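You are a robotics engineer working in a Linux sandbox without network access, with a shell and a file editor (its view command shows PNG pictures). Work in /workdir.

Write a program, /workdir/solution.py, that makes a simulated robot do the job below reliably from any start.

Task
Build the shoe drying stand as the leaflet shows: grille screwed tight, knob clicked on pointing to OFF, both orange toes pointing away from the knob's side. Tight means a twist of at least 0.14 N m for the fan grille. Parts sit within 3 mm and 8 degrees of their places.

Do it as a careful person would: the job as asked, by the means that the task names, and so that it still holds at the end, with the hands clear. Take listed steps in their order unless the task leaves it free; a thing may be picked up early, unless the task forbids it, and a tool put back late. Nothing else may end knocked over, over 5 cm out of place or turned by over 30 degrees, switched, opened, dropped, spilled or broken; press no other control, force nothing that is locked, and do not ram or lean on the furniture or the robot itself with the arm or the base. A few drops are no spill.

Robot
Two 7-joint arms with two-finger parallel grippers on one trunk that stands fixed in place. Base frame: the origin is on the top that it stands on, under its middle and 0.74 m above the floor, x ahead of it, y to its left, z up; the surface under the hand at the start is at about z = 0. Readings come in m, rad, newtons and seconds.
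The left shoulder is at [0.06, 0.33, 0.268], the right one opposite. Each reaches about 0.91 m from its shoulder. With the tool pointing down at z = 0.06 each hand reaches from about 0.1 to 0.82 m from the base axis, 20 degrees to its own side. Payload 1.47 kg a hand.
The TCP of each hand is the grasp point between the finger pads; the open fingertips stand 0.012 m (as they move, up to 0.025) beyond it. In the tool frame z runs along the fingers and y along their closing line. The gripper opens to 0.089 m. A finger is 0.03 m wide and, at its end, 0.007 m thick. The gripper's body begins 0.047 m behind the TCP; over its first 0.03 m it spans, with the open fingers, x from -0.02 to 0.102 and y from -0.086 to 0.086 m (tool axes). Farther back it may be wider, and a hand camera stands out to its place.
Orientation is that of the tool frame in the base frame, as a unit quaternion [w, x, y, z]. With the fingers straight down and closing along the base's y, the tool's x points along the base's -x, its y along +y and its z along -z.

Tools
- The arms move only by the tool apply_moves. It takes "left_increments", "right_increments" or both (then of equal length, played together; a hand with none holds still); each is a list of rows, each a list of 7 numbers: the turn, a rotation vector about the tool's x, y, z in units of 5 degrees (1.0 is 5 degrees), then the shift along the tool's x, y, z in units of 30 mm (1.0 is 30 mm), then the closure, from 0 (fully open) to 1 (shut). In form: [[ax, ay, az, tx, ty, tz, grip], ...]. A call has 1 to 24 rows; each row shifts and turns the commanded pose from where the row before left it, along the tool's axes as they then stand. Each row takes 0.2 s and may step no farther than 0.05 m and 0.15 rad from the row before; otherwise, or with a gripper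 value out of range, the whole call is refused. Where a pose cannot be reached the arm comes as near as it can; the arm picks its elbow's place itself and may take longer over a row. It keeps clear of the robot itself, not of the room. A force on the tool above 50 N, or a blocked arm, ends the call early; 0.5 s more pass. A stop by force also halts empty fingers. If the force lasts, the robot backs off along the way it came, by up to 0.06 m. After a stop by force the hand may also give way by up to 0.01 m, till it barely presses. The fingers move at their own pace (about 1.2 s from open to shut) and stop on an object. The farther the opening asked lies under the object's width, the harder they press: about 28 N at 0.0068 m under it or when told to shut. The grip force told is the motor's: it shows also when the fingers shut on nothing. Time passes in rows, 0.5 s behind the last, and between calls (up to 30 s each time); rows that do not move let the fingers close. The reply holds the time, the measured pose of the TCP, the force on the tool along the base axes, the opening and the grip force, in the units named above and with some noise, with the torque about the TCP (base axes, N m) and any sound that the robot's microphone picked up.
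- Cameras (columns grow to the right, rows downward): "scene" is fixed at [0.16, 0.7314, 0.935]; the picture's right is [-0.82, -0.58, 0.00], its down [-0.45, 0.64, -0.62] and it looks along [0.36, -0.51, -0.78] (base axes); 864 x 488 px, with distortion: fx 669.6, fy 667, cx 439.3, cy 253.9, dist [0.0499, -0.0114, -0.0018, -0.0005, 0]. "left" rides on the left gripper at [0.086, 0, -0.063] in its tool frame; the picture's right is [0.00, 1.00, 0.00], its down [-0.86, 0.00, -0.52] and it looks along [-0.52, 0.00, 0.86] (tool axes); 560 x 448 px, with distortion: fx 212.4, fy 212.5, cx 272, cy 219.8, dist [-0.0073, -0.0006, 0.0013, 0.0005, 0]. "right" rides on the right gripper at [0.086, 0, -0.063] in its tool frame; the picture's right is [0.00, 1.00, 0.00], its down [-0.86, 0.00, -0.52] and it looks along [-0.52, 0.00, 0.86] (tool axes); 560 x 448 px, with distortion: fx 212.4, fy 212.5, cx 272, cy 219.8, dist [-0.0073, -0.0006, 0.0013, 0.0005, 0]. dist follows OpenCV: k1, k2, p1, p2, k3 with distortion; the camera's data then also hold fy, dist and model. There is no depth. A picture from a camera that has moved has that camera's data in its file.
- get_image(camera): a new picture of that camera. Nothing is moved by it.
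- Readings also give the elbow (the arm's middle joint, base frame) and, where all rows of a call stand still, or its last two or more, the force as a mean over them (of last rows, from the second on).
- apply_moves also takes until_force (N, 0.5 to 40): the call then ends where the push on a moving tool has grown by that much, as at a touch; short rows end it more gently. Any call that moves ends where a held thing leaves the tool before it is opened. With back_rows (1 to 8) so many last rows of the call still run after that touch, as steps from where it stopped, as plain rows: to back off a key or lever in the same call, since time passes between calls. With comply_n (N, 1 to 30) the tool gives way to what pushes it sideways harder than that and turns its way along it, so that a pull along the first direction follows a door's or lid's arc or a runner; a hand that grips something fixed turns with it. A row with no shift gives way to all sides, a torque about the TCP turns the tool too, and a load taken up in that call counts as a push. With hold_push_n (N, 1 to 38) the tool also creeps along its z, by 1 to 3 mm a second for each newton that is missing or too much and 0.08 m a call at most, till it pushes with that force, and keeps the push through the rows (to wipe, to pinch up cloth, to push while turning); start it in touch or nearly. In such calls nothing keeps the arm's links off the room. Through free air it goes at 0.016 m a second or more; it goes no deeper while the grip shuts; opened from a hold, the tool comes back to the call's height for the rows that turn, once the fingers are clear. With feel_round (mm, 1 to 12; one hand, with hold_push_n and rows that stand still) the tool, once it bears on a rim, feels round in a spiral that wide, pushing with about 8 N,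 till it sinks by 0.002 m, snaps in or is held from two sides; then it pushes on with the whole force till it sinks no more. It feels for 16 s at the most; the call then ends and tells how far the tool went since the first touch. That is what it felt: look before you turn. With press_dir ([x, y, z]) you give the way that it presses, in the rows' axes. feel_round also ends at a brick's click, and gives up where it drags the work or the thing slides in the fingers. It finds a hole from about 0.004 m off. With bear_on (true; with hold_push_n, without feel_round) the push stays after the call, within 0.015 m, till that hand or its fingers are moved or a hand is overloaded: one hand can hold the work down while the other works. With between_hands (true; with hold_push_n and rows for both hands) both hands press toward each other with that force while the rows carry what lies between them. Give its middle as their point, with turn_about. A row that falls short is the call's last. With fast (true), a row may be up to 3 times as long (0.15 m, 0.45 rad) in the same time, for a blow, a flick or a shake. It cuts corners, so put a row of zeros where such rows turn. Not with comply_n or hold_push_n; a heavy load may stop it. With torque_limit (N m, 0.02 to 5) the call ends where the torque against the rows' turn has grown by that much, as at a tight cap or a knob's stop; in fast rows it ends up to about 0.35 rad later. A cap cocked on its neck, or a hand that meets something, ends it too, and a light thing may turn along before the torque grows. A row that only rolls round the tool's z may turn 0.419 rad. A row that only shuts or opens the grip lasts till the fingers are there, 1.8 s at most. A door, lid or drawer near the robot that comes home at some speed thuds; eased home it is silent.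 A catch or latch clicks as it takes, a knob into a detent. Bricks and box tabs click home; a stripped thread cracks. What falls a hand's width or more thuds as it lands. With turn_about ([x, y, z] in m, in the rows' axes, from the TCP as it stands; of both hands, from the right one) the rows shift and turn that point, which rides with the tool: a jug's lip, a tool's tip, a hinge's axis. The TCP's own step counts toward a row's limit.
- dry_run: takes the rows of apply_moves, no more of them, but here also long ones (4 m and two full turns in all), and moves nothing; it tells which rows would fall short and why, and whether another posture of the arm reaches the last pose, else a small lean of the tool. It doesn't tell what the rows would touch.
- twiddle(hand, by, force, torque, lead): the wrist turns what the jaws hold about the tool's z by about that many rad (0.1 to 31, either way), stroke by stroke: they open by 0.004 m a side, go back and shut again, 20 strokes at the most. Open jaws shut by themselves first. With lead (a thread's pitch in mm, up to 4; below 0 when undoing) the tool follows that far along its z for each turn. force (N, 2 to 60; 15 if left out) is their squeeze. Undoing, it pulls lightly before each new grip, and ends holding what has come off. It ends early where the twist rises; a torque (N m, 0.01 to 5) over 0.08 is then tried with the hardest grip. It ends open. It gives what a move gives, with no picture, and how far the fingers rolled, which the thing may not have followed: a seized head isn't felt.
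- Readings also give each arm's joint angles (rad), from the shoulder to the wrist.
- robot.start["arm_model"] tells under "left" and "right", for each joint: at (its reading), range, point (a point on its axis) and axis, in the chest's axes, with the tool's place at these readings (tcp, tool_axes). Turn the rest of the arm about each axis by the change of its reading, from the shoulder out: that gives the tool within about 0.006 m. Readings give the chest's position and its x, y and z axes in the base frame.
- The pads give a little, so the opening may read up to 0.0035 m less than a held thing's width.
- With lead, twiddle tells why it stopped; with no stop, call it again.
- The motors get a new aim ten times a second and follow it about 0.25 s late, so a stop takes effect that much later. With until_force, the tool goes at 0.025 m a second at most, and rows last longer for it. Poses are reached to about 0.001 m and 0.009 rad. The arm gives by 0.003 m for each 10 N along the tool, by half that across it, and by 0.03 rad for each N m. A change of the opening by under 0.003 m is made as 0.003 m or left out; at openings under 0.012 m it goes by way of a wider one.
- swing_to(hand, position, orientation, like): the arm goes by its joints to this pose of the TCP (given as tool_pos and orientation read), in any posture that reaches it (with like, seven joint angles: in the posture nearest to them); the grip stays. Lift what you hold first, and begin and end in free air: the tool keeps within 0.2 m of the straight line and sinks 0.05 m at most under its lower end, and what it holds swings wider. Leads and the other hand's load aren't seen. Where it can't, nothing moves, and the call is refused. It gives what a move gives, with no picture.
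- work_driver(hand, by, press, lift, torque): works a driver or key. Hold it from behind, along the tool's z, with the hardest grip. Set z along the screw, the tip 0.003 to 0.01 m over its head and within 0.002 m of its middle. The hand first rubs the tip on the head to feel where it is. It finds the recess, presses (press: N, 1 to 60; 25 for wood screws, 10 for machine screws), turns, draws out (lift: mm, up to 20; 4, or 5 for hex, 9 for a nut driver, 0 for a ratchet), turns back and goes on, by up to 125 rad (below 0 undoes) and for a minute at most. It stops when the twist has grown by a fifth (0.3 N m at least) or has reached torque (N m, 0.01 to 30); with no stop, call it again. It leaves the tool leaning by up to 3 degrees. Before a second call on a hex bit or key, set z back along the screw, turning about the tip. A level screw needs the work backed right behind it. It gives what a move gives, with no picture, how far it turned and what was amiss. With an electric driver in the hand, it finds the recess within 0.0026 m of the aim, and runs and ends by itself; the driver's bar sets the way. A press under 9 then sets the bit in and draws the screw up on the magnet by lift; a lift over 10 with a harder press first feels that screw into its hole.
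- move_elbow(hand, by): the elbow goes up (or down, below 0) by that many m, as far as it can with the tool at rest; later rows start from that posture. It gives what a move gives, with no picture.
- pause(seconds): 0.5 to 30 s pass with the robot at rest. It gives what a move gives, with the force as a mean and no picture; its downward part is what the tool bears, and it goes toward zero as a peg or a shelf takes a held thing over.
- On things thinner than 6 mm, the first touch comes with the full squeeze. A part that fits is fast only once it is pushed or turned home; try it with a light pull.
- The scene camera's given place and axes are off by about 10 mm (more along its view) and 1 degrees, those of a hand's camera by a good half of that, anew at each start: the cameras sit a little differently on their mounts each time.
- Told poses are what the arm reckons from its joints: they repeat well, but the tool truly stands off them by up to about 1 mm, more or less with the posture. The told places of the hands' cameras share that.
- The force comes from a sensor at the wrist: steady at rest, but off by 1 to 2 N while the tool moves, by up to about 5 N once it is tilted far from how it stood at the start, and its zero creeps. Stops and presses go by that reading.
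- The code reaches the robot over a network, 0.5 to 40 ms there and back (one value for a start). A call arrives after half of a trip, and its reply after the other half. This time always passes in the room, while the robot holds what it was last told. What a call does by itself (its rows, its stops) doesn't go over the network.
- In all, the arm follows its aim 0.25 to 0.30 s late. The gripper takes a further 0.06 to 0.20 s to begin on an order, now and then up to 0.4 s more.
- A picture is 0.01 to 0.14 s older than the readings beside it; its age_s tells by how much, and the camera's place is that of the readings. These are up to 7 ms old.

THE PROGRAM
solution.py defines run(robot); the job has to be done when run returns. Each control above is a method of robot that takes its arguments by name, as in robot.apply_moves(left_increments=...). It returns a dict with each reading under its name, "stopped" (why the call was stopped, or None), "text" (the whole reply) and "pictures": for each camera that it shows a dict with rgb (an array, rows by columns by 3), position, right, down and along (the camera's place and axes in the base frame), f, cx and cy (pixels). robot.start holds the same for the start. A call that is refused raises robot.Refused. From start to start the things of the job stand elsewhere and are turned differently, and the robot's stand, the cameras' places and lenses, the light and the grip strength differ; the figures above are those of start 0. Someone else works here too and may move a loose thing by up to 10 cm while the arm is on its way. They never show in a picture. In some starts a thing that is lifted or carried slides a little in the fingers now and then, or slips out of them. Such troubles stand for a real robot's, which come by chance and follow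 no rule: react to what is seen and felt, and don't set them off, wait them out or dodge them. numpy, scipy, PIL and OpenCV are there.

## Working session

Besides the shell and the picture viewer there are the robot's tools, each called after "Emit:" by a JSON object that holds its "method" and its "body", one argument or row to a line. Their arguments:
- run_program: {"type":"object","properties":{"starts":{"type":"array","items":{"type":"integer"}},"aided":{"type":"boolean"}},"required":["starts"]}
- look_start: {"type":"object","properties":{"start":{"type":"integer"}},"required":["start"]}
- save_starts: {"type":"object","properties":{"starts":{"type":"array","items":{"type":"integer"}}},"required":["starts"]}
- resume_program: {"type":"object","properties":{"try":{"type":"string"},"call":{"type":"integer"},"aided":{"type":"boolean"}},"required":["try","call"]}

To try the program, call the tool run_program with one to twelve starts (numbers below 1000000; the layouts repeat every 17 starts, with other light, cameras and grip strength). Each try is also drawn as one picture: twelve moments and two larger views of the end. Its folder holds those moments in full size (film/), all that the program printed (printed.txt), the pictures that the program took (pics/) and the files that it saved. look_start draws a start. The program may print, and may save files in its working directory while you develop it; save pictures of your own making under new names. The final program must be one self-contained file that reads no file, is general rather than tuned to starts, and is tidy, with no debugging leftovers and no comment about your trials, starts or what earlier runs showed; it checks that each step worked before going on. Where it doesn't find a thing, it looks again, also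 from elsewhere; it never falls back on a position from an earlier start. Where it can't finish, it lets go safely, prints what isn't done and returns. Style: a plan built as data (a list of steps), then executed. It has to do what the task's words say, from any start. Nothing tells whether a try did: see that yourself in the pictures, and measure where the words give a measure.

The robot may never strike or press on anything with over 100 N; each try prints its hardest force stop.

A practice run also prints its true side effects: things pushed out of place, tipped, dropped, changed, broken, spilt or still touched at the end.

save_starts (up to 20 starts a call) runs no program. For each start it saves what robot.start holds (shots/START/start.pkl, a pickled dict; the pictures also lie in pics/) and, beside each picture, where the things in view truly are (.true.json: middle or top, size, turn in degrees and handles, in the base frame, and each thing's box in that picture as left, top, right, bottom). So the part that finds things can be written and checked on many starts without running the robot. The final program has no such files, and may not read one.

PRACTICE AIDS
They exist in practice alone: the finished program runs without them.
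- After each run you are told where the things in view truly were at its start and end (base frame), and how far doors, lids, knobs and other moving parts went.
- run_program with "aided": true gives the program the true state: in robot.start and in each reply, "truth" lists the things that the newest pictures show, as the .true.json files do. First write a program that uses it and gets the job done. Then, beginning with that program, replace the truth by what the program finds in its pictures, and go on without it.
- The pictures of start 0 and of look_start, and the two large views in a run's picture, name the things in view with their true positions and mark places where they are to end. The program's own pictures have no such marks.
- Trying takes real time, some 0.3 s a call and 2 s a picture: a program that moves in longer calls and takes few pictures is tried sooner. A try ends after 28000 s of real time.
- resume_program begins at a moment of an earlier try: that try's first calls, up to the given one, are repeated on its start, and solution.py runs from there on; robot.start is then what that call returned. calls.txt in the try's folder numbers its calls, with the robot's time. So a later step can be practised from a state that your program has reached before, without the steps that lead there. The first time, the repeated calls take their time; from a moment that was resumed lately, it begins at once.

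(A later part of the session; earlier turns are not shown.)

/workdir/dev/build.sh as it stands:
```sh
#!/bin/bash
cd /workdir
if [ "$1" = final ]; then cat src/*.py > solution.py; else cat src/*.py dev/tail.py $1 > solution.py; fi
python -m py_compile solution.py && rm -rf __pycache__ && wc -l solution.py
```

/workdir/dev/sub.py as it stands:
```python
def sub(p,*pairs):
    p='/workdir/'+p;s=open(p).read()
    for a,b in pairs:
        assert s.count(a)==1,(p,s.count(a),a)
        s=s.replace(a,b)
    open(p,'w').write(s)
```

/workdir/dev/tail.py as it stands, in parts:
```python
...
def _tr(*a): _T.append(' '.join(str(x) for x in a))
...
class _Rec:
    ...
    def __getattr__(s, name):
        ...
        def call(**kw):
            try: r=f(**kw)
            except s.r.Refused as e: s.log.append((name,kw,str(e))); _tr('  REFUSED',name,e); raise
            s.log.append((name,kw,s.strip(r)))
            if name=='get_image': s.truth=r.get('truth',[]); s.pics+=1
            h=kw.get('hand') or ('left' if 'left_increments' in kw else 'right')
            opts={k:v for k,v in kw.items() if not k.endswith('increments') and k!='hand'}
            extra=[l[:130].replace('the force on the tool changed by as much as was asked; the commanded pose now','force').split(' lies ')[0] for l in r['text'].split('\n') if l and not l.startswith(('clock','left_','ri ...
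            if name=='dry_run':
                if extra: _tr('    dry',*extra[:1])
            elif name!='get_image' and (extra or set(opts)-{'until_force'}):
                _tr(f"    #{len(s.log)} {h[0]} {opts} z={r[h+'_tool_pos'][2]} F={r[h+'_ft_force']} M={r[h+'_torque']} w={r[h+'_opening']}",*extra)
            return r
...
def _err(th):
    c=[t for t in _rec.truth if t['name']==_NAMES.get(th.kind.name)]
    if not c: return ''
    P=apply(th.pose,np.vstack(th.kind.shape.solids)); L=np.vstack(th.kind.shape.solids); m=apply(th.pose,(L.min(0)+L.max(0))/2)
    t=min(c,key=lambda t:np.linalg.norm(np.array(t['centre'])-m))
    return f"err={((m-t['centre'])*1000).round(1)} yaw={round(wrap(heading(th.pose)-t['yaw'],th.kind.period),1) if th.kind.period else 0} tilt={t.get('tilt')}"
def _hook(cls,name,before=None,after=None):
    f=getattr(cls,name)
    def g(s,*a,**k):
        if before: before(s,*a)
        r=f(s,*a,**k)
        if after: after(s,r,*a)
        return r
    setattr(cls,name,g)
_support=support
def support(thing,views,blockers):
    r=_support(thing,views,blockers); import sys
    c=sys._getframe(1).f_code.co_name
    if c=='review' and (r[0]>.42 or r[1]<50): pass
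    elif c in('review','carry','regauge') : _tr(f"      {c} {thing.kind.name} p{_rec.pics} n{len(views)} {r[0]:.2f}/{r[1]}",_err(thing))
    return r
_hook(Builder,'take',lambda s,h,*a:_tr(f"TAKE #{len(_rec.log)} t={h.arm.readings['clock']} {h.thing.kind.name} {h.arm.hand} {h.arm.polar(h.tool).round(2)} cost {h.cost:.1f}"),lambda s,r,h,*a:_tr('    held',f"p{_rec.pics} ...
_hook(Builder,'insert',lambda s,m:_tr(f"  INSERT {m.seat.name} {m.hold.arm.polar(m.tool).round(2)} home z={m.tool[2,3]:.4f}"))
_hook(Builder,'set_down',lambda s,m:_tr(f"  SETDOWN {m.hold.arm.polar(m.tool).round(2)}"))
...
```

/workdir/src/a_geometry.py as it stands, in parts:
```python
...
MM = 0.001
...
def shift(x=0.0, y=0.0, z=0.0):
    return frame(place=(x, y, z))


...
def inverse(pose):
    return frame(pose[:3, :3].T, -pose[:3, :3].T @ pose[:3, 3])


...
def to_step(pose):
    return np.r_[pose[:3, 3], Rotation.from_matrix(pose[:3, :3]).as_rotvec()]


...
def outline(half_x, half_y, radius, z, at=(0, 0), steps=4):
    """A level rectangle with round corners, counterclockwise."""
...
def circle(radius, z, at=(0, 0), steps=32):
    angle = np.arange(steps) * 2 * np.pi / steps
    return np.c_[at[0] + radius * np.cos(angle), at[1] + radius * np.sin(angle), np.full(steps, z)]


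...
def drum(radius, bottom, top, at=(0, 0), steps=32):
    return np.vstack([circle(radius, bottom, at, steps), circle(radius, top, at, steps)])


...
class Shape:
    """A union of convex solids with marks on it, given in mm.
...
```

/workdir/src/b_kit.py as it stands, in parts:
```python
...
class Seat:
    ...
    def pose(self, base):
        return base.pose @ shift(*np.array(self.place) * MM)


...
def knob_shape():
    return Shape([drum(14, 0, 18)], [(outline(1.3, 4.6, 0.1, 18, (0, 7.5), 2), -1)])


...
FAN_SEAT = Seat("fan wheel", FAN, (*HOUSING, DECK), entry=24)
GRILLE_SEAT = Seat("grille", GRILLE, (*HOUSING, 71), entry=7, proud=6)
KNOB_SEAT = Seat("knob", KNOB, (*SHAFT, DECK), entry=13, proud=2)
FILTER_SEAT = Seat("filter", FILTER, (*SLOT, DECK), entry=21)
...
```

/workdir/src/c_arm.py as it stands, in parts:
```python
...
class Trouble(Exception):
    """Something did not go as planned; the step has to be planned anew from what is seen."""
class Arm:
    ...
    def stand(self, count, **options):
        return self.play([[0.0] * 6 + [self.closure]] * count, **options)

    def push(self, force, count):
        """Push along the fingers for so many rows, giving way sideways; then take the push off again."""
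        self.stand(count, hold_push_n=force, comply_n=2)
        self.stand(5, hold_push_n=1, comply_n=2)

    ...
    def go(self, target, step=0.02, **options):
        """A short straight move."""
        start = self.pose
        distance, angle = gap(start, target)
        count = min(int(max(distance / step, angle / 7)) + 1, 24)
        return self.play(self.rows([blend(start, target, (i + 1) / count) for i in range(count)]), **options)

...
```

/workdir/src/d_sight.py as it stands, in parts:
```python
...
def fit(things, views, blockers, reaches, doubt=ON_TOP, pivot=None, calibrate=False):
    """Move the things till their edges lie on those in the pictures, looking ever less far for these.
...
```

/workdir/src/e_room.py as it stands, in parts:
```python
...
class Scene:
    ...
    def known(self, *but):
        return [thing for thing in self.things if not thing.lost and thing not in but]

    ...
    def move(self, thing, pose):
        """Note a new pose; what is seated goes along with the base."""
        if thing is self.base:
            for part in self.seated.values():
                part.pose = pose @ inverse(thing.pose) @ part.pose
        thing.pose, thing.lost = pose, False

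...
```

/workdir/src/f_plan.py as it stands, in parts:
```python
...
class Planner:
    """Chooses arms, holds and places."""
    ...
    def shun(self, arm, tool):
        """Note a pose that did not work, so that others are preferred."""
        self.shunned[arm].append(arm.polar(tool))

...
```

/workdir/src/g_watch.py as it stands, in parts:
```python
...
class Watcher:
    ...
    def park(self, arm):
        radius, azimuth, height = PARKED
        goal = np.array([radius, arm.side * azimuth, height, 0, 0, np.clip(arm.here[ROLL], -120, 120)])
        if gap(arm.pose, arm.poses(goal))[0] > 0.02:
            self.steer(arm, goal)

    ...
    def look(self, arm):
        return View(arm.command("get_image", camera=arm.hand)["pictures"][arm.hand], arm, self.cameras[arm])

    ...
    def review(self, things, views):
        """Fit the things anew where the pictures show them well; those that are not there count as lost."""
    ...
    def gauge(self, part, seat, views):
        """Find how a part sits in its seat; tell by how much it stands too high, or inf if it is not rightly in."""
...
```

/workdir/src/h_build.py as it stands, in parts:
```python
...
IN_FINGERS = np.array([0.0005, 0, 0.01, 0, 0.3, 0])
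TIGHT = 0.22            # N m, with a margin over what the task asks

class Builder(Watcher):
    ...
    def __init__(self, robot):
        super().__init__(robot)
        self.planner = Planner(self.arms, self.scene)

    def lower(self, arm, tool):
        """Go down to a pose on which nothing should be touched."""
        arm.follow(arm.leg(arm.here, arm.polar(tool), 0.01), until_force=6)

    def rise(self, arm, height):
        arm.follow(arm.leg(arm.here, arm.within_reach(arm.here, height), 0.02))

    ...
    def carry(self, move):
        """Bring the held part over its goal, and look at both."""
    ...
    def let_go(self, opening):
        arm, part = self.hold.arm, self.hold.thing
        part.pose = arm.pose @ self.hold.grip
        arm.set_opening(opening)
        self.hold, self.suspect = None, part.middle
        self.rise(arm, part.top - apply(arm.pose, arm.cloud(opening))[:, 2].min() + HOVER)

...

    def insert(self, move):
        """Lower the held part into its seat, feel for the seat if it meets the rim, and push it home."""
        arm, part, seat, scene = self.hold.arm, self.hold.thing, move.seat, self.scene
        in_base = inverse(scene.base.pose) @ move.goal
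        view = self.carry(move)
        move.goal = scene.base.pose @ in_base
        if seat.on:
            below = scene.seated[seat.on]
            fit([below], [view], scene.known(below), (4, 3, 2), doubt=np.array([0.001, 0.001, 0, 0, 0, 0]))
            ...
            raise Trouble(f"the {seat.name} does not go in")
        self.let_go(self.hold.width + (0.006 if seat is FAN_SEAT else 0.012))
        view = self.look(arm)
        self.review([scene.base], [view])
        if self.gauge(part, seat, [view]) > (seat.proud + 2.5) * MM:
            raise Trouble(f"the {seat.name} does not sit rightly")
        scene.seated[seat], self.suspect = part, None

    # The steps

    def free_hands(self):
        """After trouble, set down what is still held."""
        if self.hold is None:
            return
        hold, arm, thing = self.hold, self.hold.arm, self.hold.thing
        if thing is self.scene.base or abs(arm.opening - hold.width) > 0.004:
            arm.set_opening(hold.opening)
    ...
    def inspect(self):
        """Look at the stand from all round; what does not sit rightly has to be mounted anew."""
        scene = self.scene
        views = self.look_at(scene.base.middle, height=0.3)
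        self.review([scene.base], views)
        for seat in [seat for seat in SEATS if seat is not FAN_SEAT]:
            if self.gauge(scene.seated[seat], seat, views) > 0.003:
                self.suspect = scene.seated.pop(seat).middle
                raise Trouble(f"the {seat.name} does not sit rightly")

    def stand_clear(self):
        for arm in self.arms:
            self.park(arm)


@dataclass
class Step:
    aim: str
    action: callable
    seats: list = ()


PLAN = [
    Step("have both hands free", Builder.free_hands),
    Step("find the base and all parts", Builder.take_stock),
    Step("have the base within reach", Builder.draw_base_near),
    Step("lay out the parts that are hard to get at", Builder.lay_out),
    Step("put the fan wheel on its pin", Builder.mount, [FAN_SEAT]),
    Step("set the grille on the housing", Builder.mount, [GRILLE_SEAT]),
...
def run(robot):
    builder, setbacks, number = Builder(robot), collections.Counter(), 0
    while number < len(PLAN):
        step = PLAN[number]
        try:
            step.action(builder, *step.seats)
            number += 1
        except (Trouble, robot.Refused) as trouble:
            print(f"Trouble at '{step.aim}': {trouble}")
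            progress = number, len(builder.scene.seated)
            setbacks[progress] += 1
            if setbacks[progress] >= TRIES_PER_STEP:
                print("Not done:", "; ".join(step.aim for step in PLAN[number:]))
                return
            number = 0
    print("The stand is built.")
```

```bash
cd /workdir && python - <<'E'
import sys;sys.path.insert(0,'dev')
from sub import sub
sub('src/b_kit.py',("""    return Shape([drum(14, 0, 18)], [(outline(1.3, 4.6, 0.1, 18, (0, 7.5), 2), -1)])""",
"""    return Shape([np.vstack([drum(14, 0, 16.9), circle(12.9, 18)])], [(outline(1.3, 4.8, 0.1, 18.35, (0, 7.3), 2), -1)])"""),
("entry=13, proud=2)","entry=13, proud=1.2)"))
s=open('src/h_build.py').read()
a=s.index("    def insert(self, move):");b=s.index("    # The steps")
s=s[:a]+'''    def sink(self, arm, tool, seat):
        """Lower the held part into its seat and push it down; tell whether it went in."""
        def height():
            return (arm.pose - tool)[2, 3] / MM

        def on_rim():
            return height() > seat.entry - 3

        for above in (12, 4):
            self.lower(arm, shift(z=(seat.entry + above) * MM) @ tool)
        arm.go(shift(z=(seat.proud - 1) * MM) @ tool, 0.002, until_force=6)
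        if seat is not GRILLE_SEAT:
            if on_rim():
                arm.push(12, 8)
            if on_rim() and not seat.on:
                arm.stand(3, hold_push_n=14, feel_round=4)
            for force in (14, 21):
                if not on_rim() and (force == 14 or height() > seat.proud + 1.5):
                    arm.push(force, 7 + round(max(height(), 0) / 1.5))
        if height() < seat.proud + 4:
            return True
        self.rise(arm, (seat.entry + 15 - height()) * MM)
        return False

    def insert(self, move):
        """Bring the held part to its seat and put it in, trying a little aside if it meets the rim."""
        arm, part, seat, scene = self.hold.arm, self.hold.thing, move.seat, self.scene
        in_base = inverse(scene.base.pose) @ move.goal
        view = self.carry(move)
        move.goal = scene.base.pose @ in_base
        if seat.on:
            below = scene.seated[seat.on]
            below.pose = seat.on.pose(scene.base)
            fit([below], [view], scene.known(below), (4, 3, 2), doubt=np.array([0.001, 0.001, 0, 0, 0, 0]))
            move.goal[:2, 3] = below.pose[:2, 3]
        arm.sounds = ""
        if not any(self.sink(arm, move.tool @ shift(x * MM, y * MM), seat) for x, y in ASIDE):
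            self.planner.shun(arm, move.tool)
            raise Trouble(f"the {seat.name} does not go in")
        self.let_go(self.hold.width + (0.006 if seat is FAN_SEAT else 0.012))
        view = self.look(arm)
        self.review([scene.base], [view])
        if self.gauge(part, seat, [view]) > (seat.proud + 4) * MM:
            raise Trouble(f"the {seat.name} does not sit rightly")
        scene.seated[seat], self.suspect = part, None
        if "snap" in arm.sounds:
            scene.fastened.add(seat)

'''+s[b:]
open('src/h_build.py','w').write(s)
sub('src/h_build.py',("TIGHT = 0.22 ","ASIDE = [(0, 0), (1.5, 0), (-1.5, 0), (0, 1.5), (0, -1.5), (3, 0), (-3, 0)]      # mm, across the tool\nTIGHT = 0.22 "),
("""            if self.gauge(scene.seated[seat], seat, views) > 0.003:""","""            if self.gauge(scene.seated[seat], seat, views) > 0.004:"""),
("""        for arm in self.arms:
            self.park(arm)

""","""        for arm in self.arms:
            self.park(arm)

    def withdraw(self):
        \"\"\"Give up: set down what is held, if need be right below, and take the hands away.\"\"\"
        with contextlib.suppress(*self.troubles):
            self.free_hands()
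        with contextlib.suppress(*self.troubles):
            if self.hold:
                arm = self.hold.arm
                arm.go(shift(z=-arm.pose[2, 3]) @ arm.pose, until_force=3)
                self.let_go(self.hold.opening)
        for arm in self.arms:
            with contextlib.suppress(*self.troubles):
                self.park(arm)

"""),
("""        self.planner = Planner(self.arms, self.scene)
""","""        self.planner = Planner(self.arms, self.scene)
        self.troubles = Trouble, robot.Refused
"""),
("except (Trouble, robot.Refused) as trouble:","except builder.troubles as trouble:"),
("""                print("Not done:",""","""                builder.withdraw()
                print("Not done:","""))
sub('dev/tail.py',("""            elif name!='get_image' and (extra or set(opts)-{'until_force'}):""","""            elif name!='get_image' and (extra or set(opts)-{'until_force'}) and (extra or opts.get('hold_push_n')!=1):"""),
("split(' lies ')[0] for l","split(' lies ')[0].split('hand): ')[-1].replace('tool went since the first touch','went').split('; the comm')[0] for l"),
("elif c in('review','carry','regauge') :","elif c in('review','carry') :"),
("_hook(Builder,'insert',","_hook(Builder,'regauge',lambda s,v:_G.append(s.hold.grip),lambda s,r,v:_tr(f\"    regauge p{_rec.pics} sup={_support(s.hold.thing,[v],[])[0]:.2f}\",'SLID %s'%np.round(to_step(s.hold.grip@inverse(_G[-1]))*[1e3,1e3,1e3,57,57,57],1) if s.hold.grip is not _G[-1] else '',_err(s.hold.thing)))\n_G=[]\n_hook(Builder,'insert',"))
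E
dev/build.sh
```

```text
1839 solution.py
```

Emit:
{"method": "run_program", "body": {
  "starts": [1,2,3,4],
  "aided": true
}}

```text
start 1: the program ran to its end; ended at 522 s after 317 calls; force stops 0; side effects: none; picture: runs/016_start1/film.png
truly, at the start (base frame, m): drying stand base middle [0.564, -0.054, 0.039], turned -91.0 degrees; long air duct middle [0.597, 0.277, 0.048], turned -13.0 degrees; long air duct middle [0.329, -0.096, 0.048], turned 147.0 degrees; long air duct middle [0.607, 0.366, 0.048], turned -63.0 degrees; long air duct middle [0.613, -0.374, 0.048], turned 39.0 degrees; short air duct middle [0.52, 0.186, 0.036], turned -15.0 degrees; shoe nozzle middle [0.383, 0.008, 0.029], turned 1.0 degrees; glove paddle middle [0.507, 0.296, 0.04], turned -89.0 degrees; short air duct middle [0.431, -0.462, 0.036], turned -151.0 degrees; shoe nozzle middle [0.39, -0.25, 0.029], turned -86.0 degrees; glove paddle middle [0.654, -0.284, 0.04], turned 70.0 degrees; fan wheel middle [0.756, -0.114, 0.017], turned 122.0 degrees; odor filter middle [0.621, 0.184, 0.023], turned 147.0 degrees; fan grille middle [0.406, 0.266, 0.011], turned 110.0 degrees; timer knob middle [0.501, -0.356, 0.009], turned 128.0 degrees
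truly, at the end (base frame, m): drying stand base middle [0.563, -0.054, 0.039], turned -91.0 degrees; long air duct middle [0.597, 0.277, 0.048], turned -13.0 degrees; long air duct middle [0.329, -0.096, 0.048], turned 147.0 degrees; long air duct middle [0.607, 0.366, 0.048], turned -63.0 degrees; long air duct middle [0.613, -0.374, 0.048], turned 39.0 degrees; short air duct middle [0.52, 0.186, 0.036], turned -15.0 degrees; shoe nozzle middle [0.383, 0.008, 0.029], turned 1.0 degrees; glove paddle middle [0.507, 0.296, 0.04], turned -89.0 degrees; short air duct middle [0.431, -0.462, 0.036], turned -151.0 degrees; shoe nozzle middle [0.39, -0.25, 0.029], turned -86.0 degrees; glove paddle middle [0.654, -0.284, 0.04], turned 70.0 degrees; fan wheel middle [0.531, -0.053, 0.069], turned 150.0 degrees; odor filter middle [0.621, 0.184, 0.023], turned 147.0 degrees; fan grille middle [0.531, -0.053, 0.082], turned 26.0 degrees; timer knob middle [0.517, -0.123, 0.061], turned -98.0 degrees
Trouble at 'set the knob on its shaft, pointing to OFF': the knob does not sit rightly
Trouble at 'click the knob on': the knob has not clicked home
Trouble at 'click the knob on': the knob has not clicked home
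Trouble at 'click the knob on': the knob has not clicked home
Trouble at 'click the knob on': the knob has not clicked home
Trouble at 'click the knob on': the knob has not clicked home
Trouble at 'click the knob on': the knob has not clicked home
Trouble at 'click the knob on': the knob has not clicked home
Trouble at 'click the knob on': the knob has not clicked home
Not done: click the knob on; put the filter in its slot; put the long ducts on the base; put the short ducts on the rear long ducts; put the nozzles on the short ducts, toes away from the knob's side; put the paddles on the front long ducts; check the stand; take the hands away
CHECK worst 341.6 mm 92 deg; knob [-0.   0.8 -0. ] yaw -7 tilt 0; filter [-167.2   90.5  -52. ] yaw 58 tilt 0; rear long duct [-269.5  -17.6  -52. ] yaw -12 tilt 0; rear long duct [257.1   9.8 -52. ] yaw 40 tilt 0; front long duct [-201.5   68.7  -52. ] yaw -12 tilt 0; front long duct [ -83.9 -192.7  -52. ] yaw -32 tilt 0; short duct [-177.2  -93.  -131.5] yaw -14 tilt 0; short duct [-301.2  -93.  -131.5] yaw -14 tilt 0; nozzle [   3.2 -241.1 -187.1] yaw 92 tilt 0; nozzle [ 137.  -229.6 -187.1] yaw 5 tilt 0; paddle [-219.   -21.6 -132. ] yaw 2 tilt 0; paddle [  98.4  135.5 -132. ] yaw -19 tilt 0
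elbow 0.25 t=522 cpu 20s calls 316 pics 85

start 2: the program ran to its end; ended at 520 s after 337 calls; force stops 0; side effects: none; picture: runs/016_start2/film.png
truly, at the start (base frame, m): drying stand base middle [0.606, -0.025, 0.039], turned -88.0 degrees; long air duct middle [0.565, 0.358, 0.048], turned 48.0 degrees; long air duct middle [0.778, -0.128, 0.048], turned -165.0 degrees; long air duct middle [0.337, 0.296, 0.048], turned 44.0 degrees; long air duct middle [0.642, -0.24, 0.048], turned -127.0 degrees; short air duct middle [0.728, 0.25, 0.036], turned -154.0 degrees; shoe nozzle middle [0.615, 0.244, 0.029], turned -100.0 degrees; glove paddle middle [0.389, 0.148, 0.04], turned 16.0 degrees; short air duct middle [0.703, -0.413, 0.036], turned -41.0 degrees; shoe nozzle middle [0.563, -0.267, 0.029], turned -166.0 degrees; glove paddle middle [0.36, -0.326, 0.04], turned 77.0 degrees; fan wheel middle [0.442, 0.069, 0.017], turned -108.0 degrees; odor filter middle [0.626, -0.339, 0.023], turned -105.0 degrees; fan grille middle [0.288, -0.074, 0.011], turned 149.0 degrees; timer knob middle [0.47, -0.05, 0.009], turned 98.0 degrees
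truly, at the end (base frame, m): drying stand base middle [0.606, -0.024, 0.039], turned -88.0 degrees; long air duct middle [0.562, 0.105, 0.1], turned 92.0 degrees; long air duct middle [0.569, -0.155, 0.1], turned -178.0 degrees; long air duct middle [0.65, 0.04, 0.1], turned 91.0 degrees; long air duct middle [0.654, -0.085, 0.1], turned -178.0 degrees; short air duct middle [0.728, 0.25, 0.036], turned -154.0 degrees; shoe nozzle middle [0.615, 0.244, 0.029], turned -100.0 degrees; glove paddle middle [0.389, 0.148, 0.04], turned 16.0 degrees; short air duct middle [0.654, -0.085, 0.168], turned 2.0 degrees; shoe nozzle middle [0.563, -0.267, 0.029], turned -166.0 degrees; glove paddle middle [0.36, -0.326, 0.04], turned 77.0 degrees; fan wheel middle [0.574, -0.024, 0.069], turned -116.0 degrees; odor filter middle [0.568, 0.047, 0.075], turned -88.0 degrees; fan grille middle [0.574, -0.025, 0.082], turned 146.0 degrees; timer knob middle [0.563, -0.095, 0.061], turned -84.0 degrees
Trouble at 'put the short ducts on the rear long ducts': the right arm did not get there: it fell short
Trouble at 'have the base within reach': there is no way to draw the base near
Trouble at 'have the base within reach': there is no way to draw the base near
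Trouble at 'have the base within reach': there is no way to draw the base near
Trouble at 'have the base within reach': there is no way to draw the base near
Trouble at 'have the base within reach': there is no way to draw the base near
Trouble at 'have the base within reach': there is no way to draw the base near
Trouble at 'have the base within reach': there is no way to draw the base near
Trouble at 'have the base within reach': there is no way to draw the base near
Not done: have the base within reach; lay out the parts that are hard to get at; put the fan wheel on its pin; set the grille on the housing; screw the grille tight; set the knob on its shaft, pointing to OFF; click the knob on; put the filter in its slot; put the long ducts on the base; put the short ducts on the rear long ducts; put the nozzles on the short ducts, toes away from the knob's side; put the paddles on the front long ducts; check the stand; take the hands away
CHECK worst 301.1 mm 78 deg; knob [-0.3  0.1 -0. ] yaw 4 tilt 0; short duct [124.6   0.    0.5] yaw 0 tilt 0; nozzle [-205.5  -41.7 -187.1] yaw -12 tilt 0; nozzle [ 179.4 -111.5 -187.1] yaw -78 tilt 0; paddle [ -49.5 -170.4 -132. ] yaw -76 tilt 0; paddle [ 163.2 -215.9 -132. ] yaw -15 tilt 0
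elbow 0.38 t=520 cpu 20s calls 336 pics 59

start 3: the program ran to its end; ended at 922 s after 625 calls; force stops 0; side effects: none; picture: runs/016_start3/film.png
truly, at the start (base frame, m): drying stand base middle [0.49, 0.05, 0.039], turned -90.0 degrees; long air duct middle [0.66, -0.021, 0.048], turned -147.0 degrees; long air duct middle [0.471, -0.164, 0.048], turned -87.0 degrees; long air duct middle [0.351, 0.2, 0.048], turned 124.0 degrees; long air duct middle [0.346, -0.033, 0.048], turned 80.0 degrees; short air duct middle [0.305, 0.325, 0.036], turned -13.0 degrees; shoe nozzle middle [0.222, 0.135, 0.029], turned -157.0 degrees; glove paddle middle [0.551, 0.44, 0.04], turned -171.0 degrees; short air duct middle [0.467, -0.25, 0.036], turned 173.0 degrees; shoe nozzle middle [0.72, -0.14, 0.029], turned -26.0 degrees; glove paddle middle [0.617, -0.131, 0.04], turned -151.0 degrees; fan wheel middle [0.326, 0.397, 0.017], turned -64.0 degrees; odor filter middle [0.256, -0.195, 0.023], turned 58.0 degrees; fan grille middle [0.445, 0.356, 0.011], turned 115.0 degrees; timer knob middle [0.324, -0.307, 0.009], turned 16.0 degrees
truly, at the end (base frame, m): drying stand base middle [0.49, 0.049, 0.039], turned -90.0 degrees; long air duct middle [0.535, -0.013, 0.1], turned 180.0 degrees; long air duct middle [0.536, 0.111, 0.1], turned -1.0 degrees; long air duct middle [0.45, 0.18, 0.1], turned 180.0 degrees; long air duct middle [0.449, -0.081, 0.1], turned 0.0 degrees; short air duct middle [0.535, -0.013, 0.168], turned 0.0 degrees; shoe nozzle middle [0.222, 0.135, 0.029], turned -157.0 degrees; glove paddle middle [0.401, -0.225, 0.04], turned 125.0 degrees; short air duct middle [0.536, 0.111, 0.168], turned 179.0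 degrees; shoe nozzle middle [0.275, -0.024, 0.029], turned -26.0 degrees; glove paddle middle [0.174, -0.004, 0.04], turned -121.0 degrees; odor filter middle [0.455, 0.122, 0.075], turned 90.0 degrees; fan grille middle [0.458, 0.049, 0.082], turned 73.0 degrees; timer knob middle [0.445, -0.02, 0.061], turned -86.0 degrees
lies on the row's line, as far along as the tool got
Trouble at 'have both hands free': the right arm did not get there: stopped in row 2 (right hand): the force on the tool changed by as much as was asked; the commanded pose now lies on the row's line, as far along as the tool got
Trouble at 'have both hands free': the right arm did not get there: stopped in row 2 (right hand): the force on the tool changed by as much as was asked; the commanded pose now lies on the row's line, as far along as the tool got
Trouble at 'have both hands free': the right arm did not get there: stopped in row 2 (right hand): the force on the tool changed by as much as was asked; the commanded pose now lies on the row's line, as far along as the tool got
Trouble at 'have both hands free': the right arm did not get there: stopped in row 2 (right hand): the force on the tool changed by as much as was asked; the commanded pose now lies on the row's line, as far along as the tool got
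Trouble at 'have both hands free': the right arm did not get there: stopped in row 2 (right hand): the force on the tool changed by as much as was asked; the commanded pose now lies on the row's line, as far along as the tool got
Trouble at 'have both hands free': the right arm did not get there: stopped in row 2 (right hand): the force on the tool changed by as much as was asked; the commanded pose now lies on the row's line, as far along as the tool got
Trouble at 'have both hands free': the right arm did not get there: stopped in row 2 (right hand): the force on the tool changed by as much as was asked; the commanded pose now lies on the row's line, as far along as the tool got
Not done: have both hands free; find the base and all parts; have the base within reach; lay out the parts that are hard to get at; put the fan wheel on its pin; set the grille on the housing; screw the grille tight; set the knob on its shaft, pointing to OFF; click the knob on; put the filter in its slot; put the long ducts on the base; put the short ducts on the rear long ducts; put the nozzles on the short ducts, toes away from the knob's side; put the paddles on the front long ducts; check the stand; take the hands away
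CHECK worst 359.0 mm 64 deg; fan wheel unseen; knob [-0.8  0.6 -0. ] yaw 4 tilt 0; nozzle [ 135.  -275.  -187.1] yaw 64 tilt 0; nozzle [  11.  -275.  -187.1] yaw 64 tilt 0; paddle [ 183.  -275.5 -132. ] yaw -31 tilt 0; paddle [ 144.   -48.5 -132. ] yaw 35 tilt 0
elbow 0.37 t=922 cpu 25s calls 624 pics 110

start 4: the program ran to its end; ended at 815 s after 535 calls; force stops 0; side effects: none; picture: runs/016_start4/film.png
truly, at the start (base frame, m): drying stand base middle [0.748, -0.189, 0.039], turned -132.0 degrees; long air duct middle [0.319, 0.074, 0.048], turned -1.0 degrees; long air duct middle [0.5, 0.046, 0.048], turned 155.0 degrees; long air duct middle [0.507, 0.223, 0.048], turned -5.0 degrees; long air duct middle [0.423, -0.169, 0.048], turned 132.0 degrees; short air duct middle [0.443, 0.096, 0.036], turned -177.0 degrees; shoe nozzle middle [0.54, 0.363, 0.029], turned -93.0 degrees; glove paddle middle [0.701, 0.189, 0.04], turned -128.0 degrees; short air duct middle [0.466, -0.361, 0.036], turned 124.0 degrees; shoe nozzle middle [0.516, -0.025, 0.029], turned 119.0 degrees; glove paddle middle [0.502, -0.178, 0.04], turned 5.0 degrees; fan wheel middle [0.356, -0.053, 0.017], turned 5.0 degrees; odor filter middle [0.42, -0.293, 0.023], turned -125.0 degrees; fan grille middle [0.324, -0.14, 0.011], turned 107.0 degrees; timer knob middle [0.464, 0.152, 0.009], turned 52.0 degrees
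truly, at the end (base frame, m): drying stand base middle [0.608, -0.182, 0.039], turned -122.0 degrees; long air duct middle [0.614, -0.259, 0.1], turned -121.0 degrees; long air duct middle [0.641, -0.051, 0.1], turned -122.0 degrees; long air duct middle [0.679, -0.153, 0.1], turned -32.0 degrees; long air duct middle [0.505, -0.272, 0.1], turned 58.0 degrees; short air duct middle [0.615, -0.26, 0.168], turned 59.0 degrees; shoe nozzle middle [0.627, -0.267, 0.216], turned -121.0 degrees; glove paddle middle [0.641, -0.051, 0.172], turned -122.0 degrees; short air duct middle [0.679, -0.153, 0.168], turned -122.0 degrees; shoe nozzle middle [0.69, -0.161, 0.216], turned -122.0 degrees; glove paddle middle [0.505, -0.272, 0.172], turned 59.0 degrees; fan wheel middle [0.58, -0.165, 0.069], turned -33.0 degrees; odor filter middle [0.615, -0.103, 0.075], turned -122.0 degrees; fan grille middle [0.58, -0.165, 0.082], turned 121.0 degrees; timer knob middle [0.532, -0.218, 0.061], turned -119.0 degrees
Trouble at 'put the short ducts on the rear long ducts': the right arm did not get there: stopped in row 6 (right hand): the held thing left the tool; the commanded pose is now the measured one
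The stand is built.
CHECK worst 1.8 mm 3 deg
elbow 0.38 t=815 cpu 27s calls 534 pics 105
```

```bash
cd /workdir && cat > dev/tr.sh <<'E'
#!/bin/bash
# tr.sh run pattern-from [count]
f=$(ls -d /workdir/runs/$1*)/trace.txt
if [ -z "$2" ]; then cut -c1-190 $f; else grep -m1 -A${3:-40} -- "$2" $f | cut -c1-190; fi
E
chmod +x dev/tr.sh; dev/tr.sh 016_start1 "TAKE.*knob" 32; echo; dev/tr.sh 016_start2 "TAKE.*knob" 12; echo ...; dev/tr.sh 016_start2 "TAKE.*short" 22
```

```text
TAKE #117 t=230.0 knob right [  0.44  -3.54   0.03  -0.     0.   -56.46] cost 0.0
    held p31 w=0.0276 err=[-0.3  0.6  0. ] yaw=-2.8 tilt=0 grip [-0.8  0.5 30.2]
  INSERT knob [ 0.5  24.61  0.08  0.    0.11 57.6 ] home z=0.0822
    regauge p32 sup=0.54 SLID [ 0.1 -0.   3.5 -0.   1.3 -0. ] err=[ 0.2 -0.6  0.1] yaw=-19.6 tilt=0
    #134 r {'until_force': 6} z=0.0878 F=[0.0, -0.2, 0.7] M=[0.02, 0.01, 0.01] w=0.0276 force
    #135 r {'hold_push_n': 14, 'comply_n': 2} z=0.0875 F=[-2.2, -1.3, 15.0] M=[0.03, 0.11, 0.0] w=0.0276
    gauge knob p33 inf sup=0.84 err=[-0.4  0.3 -0.1] yaw=-1.3 tilt=0
!!! TROUBLE #139 p33 the knob does not sit rightly
LOOK AT [ 0.52 -0.12  0.06]
TAKE #148 t=270.6 knob right [ 0.5  24.44  0.08 -0.   -0.   35.56] cost 1.2
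    held p39 w=0.0281 err=[-0.4 -1.2 -0.1] yaw=0.8 tilt=0 grip [-0.3  0.5 30.7]
  INSERT knob [ 0.5  24.54  0.08 -0.03 -0.11 16.52] home z=0.0827
    regauge p40 sup=0.77 SLID [ 0.4 -0.   4.   0.  -0.9  0. ] err=[-0.3 -1.2 -0.5] yaw=-2.1 tilt=1
    #165 r {'until_force': 6} z=0.0978 F=[-0.1, -0.1, 0.0] M=[0.01, -0.04, 0.01] w=0.0281 force
    #166 r {'hold_push_n': 12, 'comply_n': 2} z=0.0875 F=[-1.1, -2.0, 10.5] M=[0.06, -0.03, 0.01] w=0.0281
    #168 r {'hold_push_n': 14, 'comply_n': 2} z=0.0874 F=[-0.5, -1.5, 13.6] M=[0.09, -0.02, 0.01] w=0.0281
    gauge knob p41 1.6 sup=0.74 err=[-0.5 -0.8 -0.4] yaw=-0.1 tilt=0
    #179 r {'until_force': 4} z=0.0958 F=[0.0, -0.3, 2.0] M=[0.04, -0.01, 0.0] w=0.0 force
    #180 r {'hold_push_n': 15, 'comply_n': 2} z=0.0955 F=[-1.8, -1.1, 15.2] M=[0.01, 0.1, 0.01] w=0.0
    #182 r {'hold_push_n': 24, 'comply_n': 2} z=0.0954 F=[-1.9, -0.4, 24.7] M=[0.01, 0.06, 0.01] w=0.0
    #184 r {'hold_push_n': 31, 'comply_n': 2} z=0.0943 F=[-1.6, -0.5, 29.5] M=[0.13, -0.02, 0.01] w=0.0 heard: snap
    gauge knob p43 inf sup=0.80 err=[-0.6 -0.2  0.2] yaw=-0.6 tilt=0
!!! TROUBLE #188 p43 the knob has not clicked home
LOOK AT [ 0.52 -0.12  0.06]
    gauge knob p49 inf sup=0.80 err=[-0.5 -0.3  0. ] yaw=-0.5 tilt=0
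!!! TROUBLE #206 p49 the knob has not clicked home
LOOK AT [ 0.52 -0.12  0.06]
    gauge knob p55 inf sup=0.81 err=[-0.7  0.1  0.3] yaw=-0.7 tilt=0
!!! TROUBLE #224 p55 the knob has not clicked home
LOOK AT [ 0.52 -0.12  0.06]
    gauge knob p61 inf sup=0.81 err=[-0.8 -0.4 -0.2] yaw=-0.4 tilt=0
!!! TROUBLE #242 p61 the knob has not clicked home
LOOK AT [ 0.52 -0.12  0.06]

TAKE #115 t=207.0 knob left [   0.56  -42.98    0.03    0.      0.   -137.02] cost 0.5
    held p31 w=0.0276 err=[ 0.6  0.7 -0. ] yaw=-0.5 tilt=0 grip [-0.8  0.4 31.1]
  INSERT knob [  0.66 -40.2    0.08   0.04   0.16  30.72] home z=0.0831
    regauge p32 sup=0.65  err=[-0.9  0.2  0.5] yaw=-0.5 tilt=0
    #135 l {'until_force': 6} z=0.0952 F=[0.3, 0.2, 0.8] M=[0.03, 0.06, -0.01] w=0.0276 force
    #136 l {'hold_push_n': 12, 'comply_n': 2} z=0.0844 F=[-1.4, 3.2, 11.6] M=[0.05, 0.18, -0.01] w=0.0276
    #138 l {'hold_push_n': 14, 'comply_n': 2} z=0.0844 F=[0.8, 0.8, 13.2] M=[-0.06, 0.1, -0.01] w=0.0276
    gauge knob p33 0.6 sup=0.80 err=[-1.4  0.1 -1.4] yaw=-0.6 tilt=0
    #152 r {'hold_push_n': 15, 'comply_n': 2} z=0.0956 F=[0.0, 0.6, 14.0] M=[-0.05, 0.18, -0.01] w=0.0
    #154 r {'hold_push_n': 24, 'comply_n': 2} z=0.0953 F=[-1.3, -0.5, 23.8] M=[-0.02, 0.12, 0.0] w=0.0
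    #156 r {'hold_push_n': 31, 'comply_n': 2} z=0.0942 F=[0.6, -0.3, 29.8] M=[-0.07, 0.15, 0.02] w=0.0 heard: snap
    gauge knob p35 0.4 sup=0.83 err=[-0.3 -0.6  0.4] yaw=-0.5 tilt=0
TAKE #160 t=286.4 filter right [  0.57  -0.98   0.05  -0.     0.   -14.19] cost 0.0
...
TAKE #275 t=434.0 short duct right [  0.65  -7.41   0.06  -0.     0.   -34.08] cost 0.0
    held p57 w=0.0341 err=[-1.5  1.2 -0.5] yaw=-0.5 tilt=0 grip [-1.3 -0.1 56.8]
  INSERT short duct [  0.64  22.38   0.19  -0.11   0.23 -20.85] home z=0.1888
    regauge p58 sup=0.54  err=[-2.5 -0.  -0.3] yaw=-0.4 tilt=1
    #291 r {'until_force': 6} z=0.2045 F=[0.4, 0.4, 1.0] M=[-0.1, 0.12, 0.0] w=0.0341 force
    #292 r {'hold_push_n': 12, 'comply_n': 2} z=0.2045 F=[-1.0, -0.6, 12.9] M=[-0.09, 0.32, 0.02] w=0.0341
    #297 r {'until_force': 6} z=0.2048 F=[0.6, 0.7, 1.0] M=[-0.1, 0.16, 0.0] w=0.0341 force
    #298 r {'hold_push_n': 12, 'comply_n': 2} z=0.2047 F=[-0.6, -0.1, 12.0] M=[-0.07, 0.31, 0.01] w=0.0341
    #303 r {'until_force': 6} z=0.2045 F=[0.4, 0.6, 0.8] M=[-0.09, 0.12, 0.0] w=0.0341 force
    #304 r {'hold_push_n': 12, 'comply_n': 2} z=0.2042 F=[1.2, 0.6, 10.9] M=[-0.13, 0.23, 0.0] w=0.0341
    #309 r {'until_force': 6} z=0.2047 F=[0.1, 0.3, 0.9] M=[-0.05, 0.07, -0.01] w=0.0341 force
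    #310 r {'hold_push_n': 12, 'comply_n': 2} z=0.2045 F=[0.7, 0.8, 11.5] M=[-0.17, 0.23, 0.0] w=0.0341
    #315 r {'until_force': 6} z=0.2044 F=[0.6, 0.6, 0.7] M=[-0.12, 0.14, 0.0] w=0.0341 force
    #316 r {'hold_push_n': 12, 'comply_n': 2} z=0.2042 F=[0.6, -0.1, 12.4] M=[-0.09, 0.25, 0.0] w=0.0341
    #321 r {'until_force': 6} z=0.2048 F=[0.4, 0.7, 1.0] M=[-0.1, 0.12, 0.0] w=0.0341 force
    #322 r {'hold_push_n': 12, 'comply_n': 2} z=0.2046 F=[1.0, -0.2, 10.9] M=[-0.11, 0.23, 0.01] w=0.0341
    #328 r {'hold_push_n': 14, 'comply_n': 2} z=0.1884 F=[-0.5, 0.1, 13.4] M=[-0.05, 0.17, -0.01] w=0.0341
    gauge short duct p59 3.9 sup=0.69 err=[ 2.2 -0.6  3.4] yaw=-0.9 tilt=0
TAKE #332 t=507.7 short duct left [  0.67  -6.89   0.06  -0.     0.   -58.21] cost 0.1
    #333 r {} z=0.3475 F=[0.5, 0.8, 0.0] M=[-0.1, 0.09, -0.01] w=0.046 right hand out of reach, approached as far as the arm can: row 3 (row 3: joint 1 at its end (1 is at the shoulder); sho
    #334 r {} z=0.3526 F=[0.5, 0.6, 0.1] M=[-0.08, 0.07, -0.01] w=0.046 right hand out of reach, approached as far as the arm can: row 1 (row 1: joint 1 at its end (1 is at the shoulder); sh
!!! TROUBLE #334 p59 the right arm did not get there: it fell short
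!!! TROUBLE #334 p59 there is no way to draw the base near
```

```bash
cd /workdir && grep -n "TROUBLE\|SLID\|heard\|TAKE" runs/016_start3/trace.txt | cut -c1-170 | head -60; echo; grep -n "TROUBLE\|SLID\|heard" runs/016_start4/trace.txt | cut -c1-170
```

```text
2:TAKE #38 t=59.7 fan wheel left [ 0.27 14.3   0.05 -0.   -0.   15.7 ] cost 0.0
4:!!! TROUBLE #46 p15 the grille is not where it was
6:TAKE #55 t=97.1 fan wheel left [ 0.27 14.06  0.05 -0.   -0.   15.94] cost 0.0
12:TAKE #77 t=125.9 grille left [ 0.39  3.52  0.03 -0.    0.   -3.52] cost 0.0
18:TAKE #98 t=146.2 grille left [  0.49 -35.27   0.11  -0.    -0.     5.27] cost 0.5
23:TAKE #110 t=214.0 knob right [  0.26   4.92   0.03   0.    -0.   100.08] cost 0.2
32:    #146 r {'hold_push_n': 31, 'comply_n': 2} z=0.0945 F=[-1.6, -1.0, 31.1] M=[0.0, 0.04, 0.01] w=0.0 heard: snap
34:TAKE #150 t=269.1 filter right [  0.24  34.56   0.05  -0.     0.   -66.66] cost 0.3
41:TAKE #173 t=296.2 long duct right [ 0.41 46.11  0.08 -0.   -0.   34.65] cost 0.0
49:TAKE #197 t=325.4 long duct left [  0.32 -24.03   0.08  -0.     0.   -32.19] cost 0.0
52:    regauge p47 sup=0.48 SLID [-0.6  0.   0.9  0.   2.6  0. ] err=[-0.8 -0.9  3.2] yaw=-0.3 tilt=0
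57:TAKE #223 t=363.9 long duct left [  0.64 -50.32   0.08  -0.     0.   -37.33] cost 0.0
60:    #234 l {} z=0.2599 F=[0.1, 0.0, -0.9] M=[0.0, 0.01, 0.0] w=0.0 heard: thud the held thing left the tool
61:!!! TROUBLE #234 p50 the left arm did not get there: stopped in row 4 (left hand): the held thing left the tool; the commanded pose is now the measured one
63:TAKE #247 t=401.0 long duct left [  0.64 -50.21   0.08  -0.     0.   -36.83] cost 0.0
66:    regauge p57 sup=0.51 SLID [-0.3  0.  -1.   0.   1.7  0. ] err=[-1.9 -0.2  0.9] yaw=-0.2 tilt=0
69:TAKE #272 t=437.5 long duct right [ 0.68 27.22  0.08 -0.   -0.    5.22] cost 0.1
78:TAKE #299 t=493.4 short duct right [  0.41  11.06   0.06  -0.     0.   -18.51] cost 0.0
96:!!! TROUBLE #356 p66 the short duct does not sit rightly
99:TAKE #365 t=578.3 short duct left [  0.59 -35.79   0.2   -0.    -0.    34.56] cost 0.0
102:    regauge p73 sup=0.56 SLID [-0.2  0.   3.2 -0.  -1.1 -0. ] err=[ 2.  -1.   2.7] yaw=-0.5 tilt=0
107:TAKE #390 t=615.9 short duct left [  0.24  -0.65   0.06  -0.     0.   -12.74] cost 0.2
125:!!! TROUBLE #449 p78 the short duct does not sit rightly
128:TAKE #460 t=712.0 short duct right [  0.57  33.66   0.19  -0.     0.   -33.78] cost 0.0
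131:    regauge p85 sup=0.67 SLID [-0.4  0.   2.3  0.   0.   0. ] err=[ 1.2 -0.1  1.7] yaw=0.5 tilt=0
139:!!! TROUBLE #495 p86 the short duct does not sit rightly
142:TAKE #504 t=768.9 nozzle right [ 0.68 15.36  0.05 -0.   -0.   48.66] cost 0.3
147:TAKE #525 t=800.9 paddle left [ 0.5  12.83  0.07 -0.    0.   -8.21] cost 0.0
152:TAKE #548 t=835.9 paddle right [ 0.59 19.6   0.07 -0.   -0.    9.37] cost 0.0
155:    regauge p101 sup=0.83 SLID [-0.1  0.  -1.8 -0.   0.6 -0. ] err=[-0.2 -0.4  1.6] yaw=-0.4 tilt=0
157:!!! TROUBLE #568 p101 the right arm did not get there: stopped in row 2 (right hand): the force on the tool changed by as much as was asked; the commanded pose now li
161:!!! TROUBLE #574 p102 the right arm did not get there: stopped in row 2 (right hand): the force on the tool changed by as much as was asked; the commanded pose now li
165:!!! TROUBLE #579 p103 the right arm did not get there: stopped in row 2 (right hand): the force on the tool changed by as much as was asked; the commanded pose now li
169:!!! TROUBLE #584 p104 the right arm did not get there: stopped in row 2 (right hand): the force on the tool changed by as much as was asked; the commanded pose now li
171:    regauge p105 sup=0.22 SLID [-0.8  0.   0.2 -0.   3.2 -0. ] err=[ 0.8  1.8 31.9] yaw=-0.3 tilt=1
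173:!!! TROUBLE #589 p105 the right arm did not get there: stopped in row 2 (right hand): the force on the tool changed by as much as was asked; the commanded pose now li
177:!!! TROUBLE #595 p106 the right arm did not get there: stopped in row 2 (right hand): the force on the tool changed by as much as was asked; the commanded pose now li
181:!!! TROUBLE #601 p107 the right arm did not get there: stopped in row 2 (right hand): the force on the tool changed by as much as was asked; the commanded pose now li
185:!!! TROUBLE #607 p108 the right arm did not get there: stopped in row 2 (right hand): the force on the tool changed by as much as was asked; the commanded pose now li
189:!!! TROUBLE #613 p109 the right arm did not get there: stopped in row 2 (right hand): the force on the tool changed by as much as was asked; the commanded pose now li
193:!!! TROUBLE #619 p110 the right arm did not get there: stopped in row 2 (right hand): the force on the tool changed by as much as was asked; the commanded pose now li

5:    regauge p17 sup=0.85 SLID [-0.   0.  -1.4 -0.   0.1  0. ] err=[0.2 0.4 1.1] yaw=-0.2 tilt=0
46:    #213 r {'hold_push_n': 31, 'comply_n': 2} z=0.0945 F=[-0.8, 0.4, 28.3] M=[-0.04, -0.04, 0.01] w=0.0 heard: snap
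81:    regauge p70 sup=0.62 SLID [ 0.2  0.   3.4 -0.   0.3 -0. ] err=[ 0.8 -1.   0.8] yaw=0.4 tilt=0
87:    #365 r {} z=0.2314 F=[0.2, 0.2, -0.2] M=[-0.02, 0.05, 0.01] w=0.0 heard: thud the held thing left the tool
88:!!! TROUBLE #365 p73 the right arm did not get there: stopped in row 6 (right hand): the held thing left the tool; the commanded pose is now the measured one
123:    regauge p96 sup=0.80 SLID [-0.2  0.   2.5 -0.   0.9  0. ] err=[-0.5 -0.5  0.6] yaw=0.2 tilt=0
130:    regauge p100 sup=0.69 SLID [-0.1  0.   3.1  0.   0.3 -0. ] err=[ 0.3 -1.   0.9] yaw=0.2 tilt=0
```

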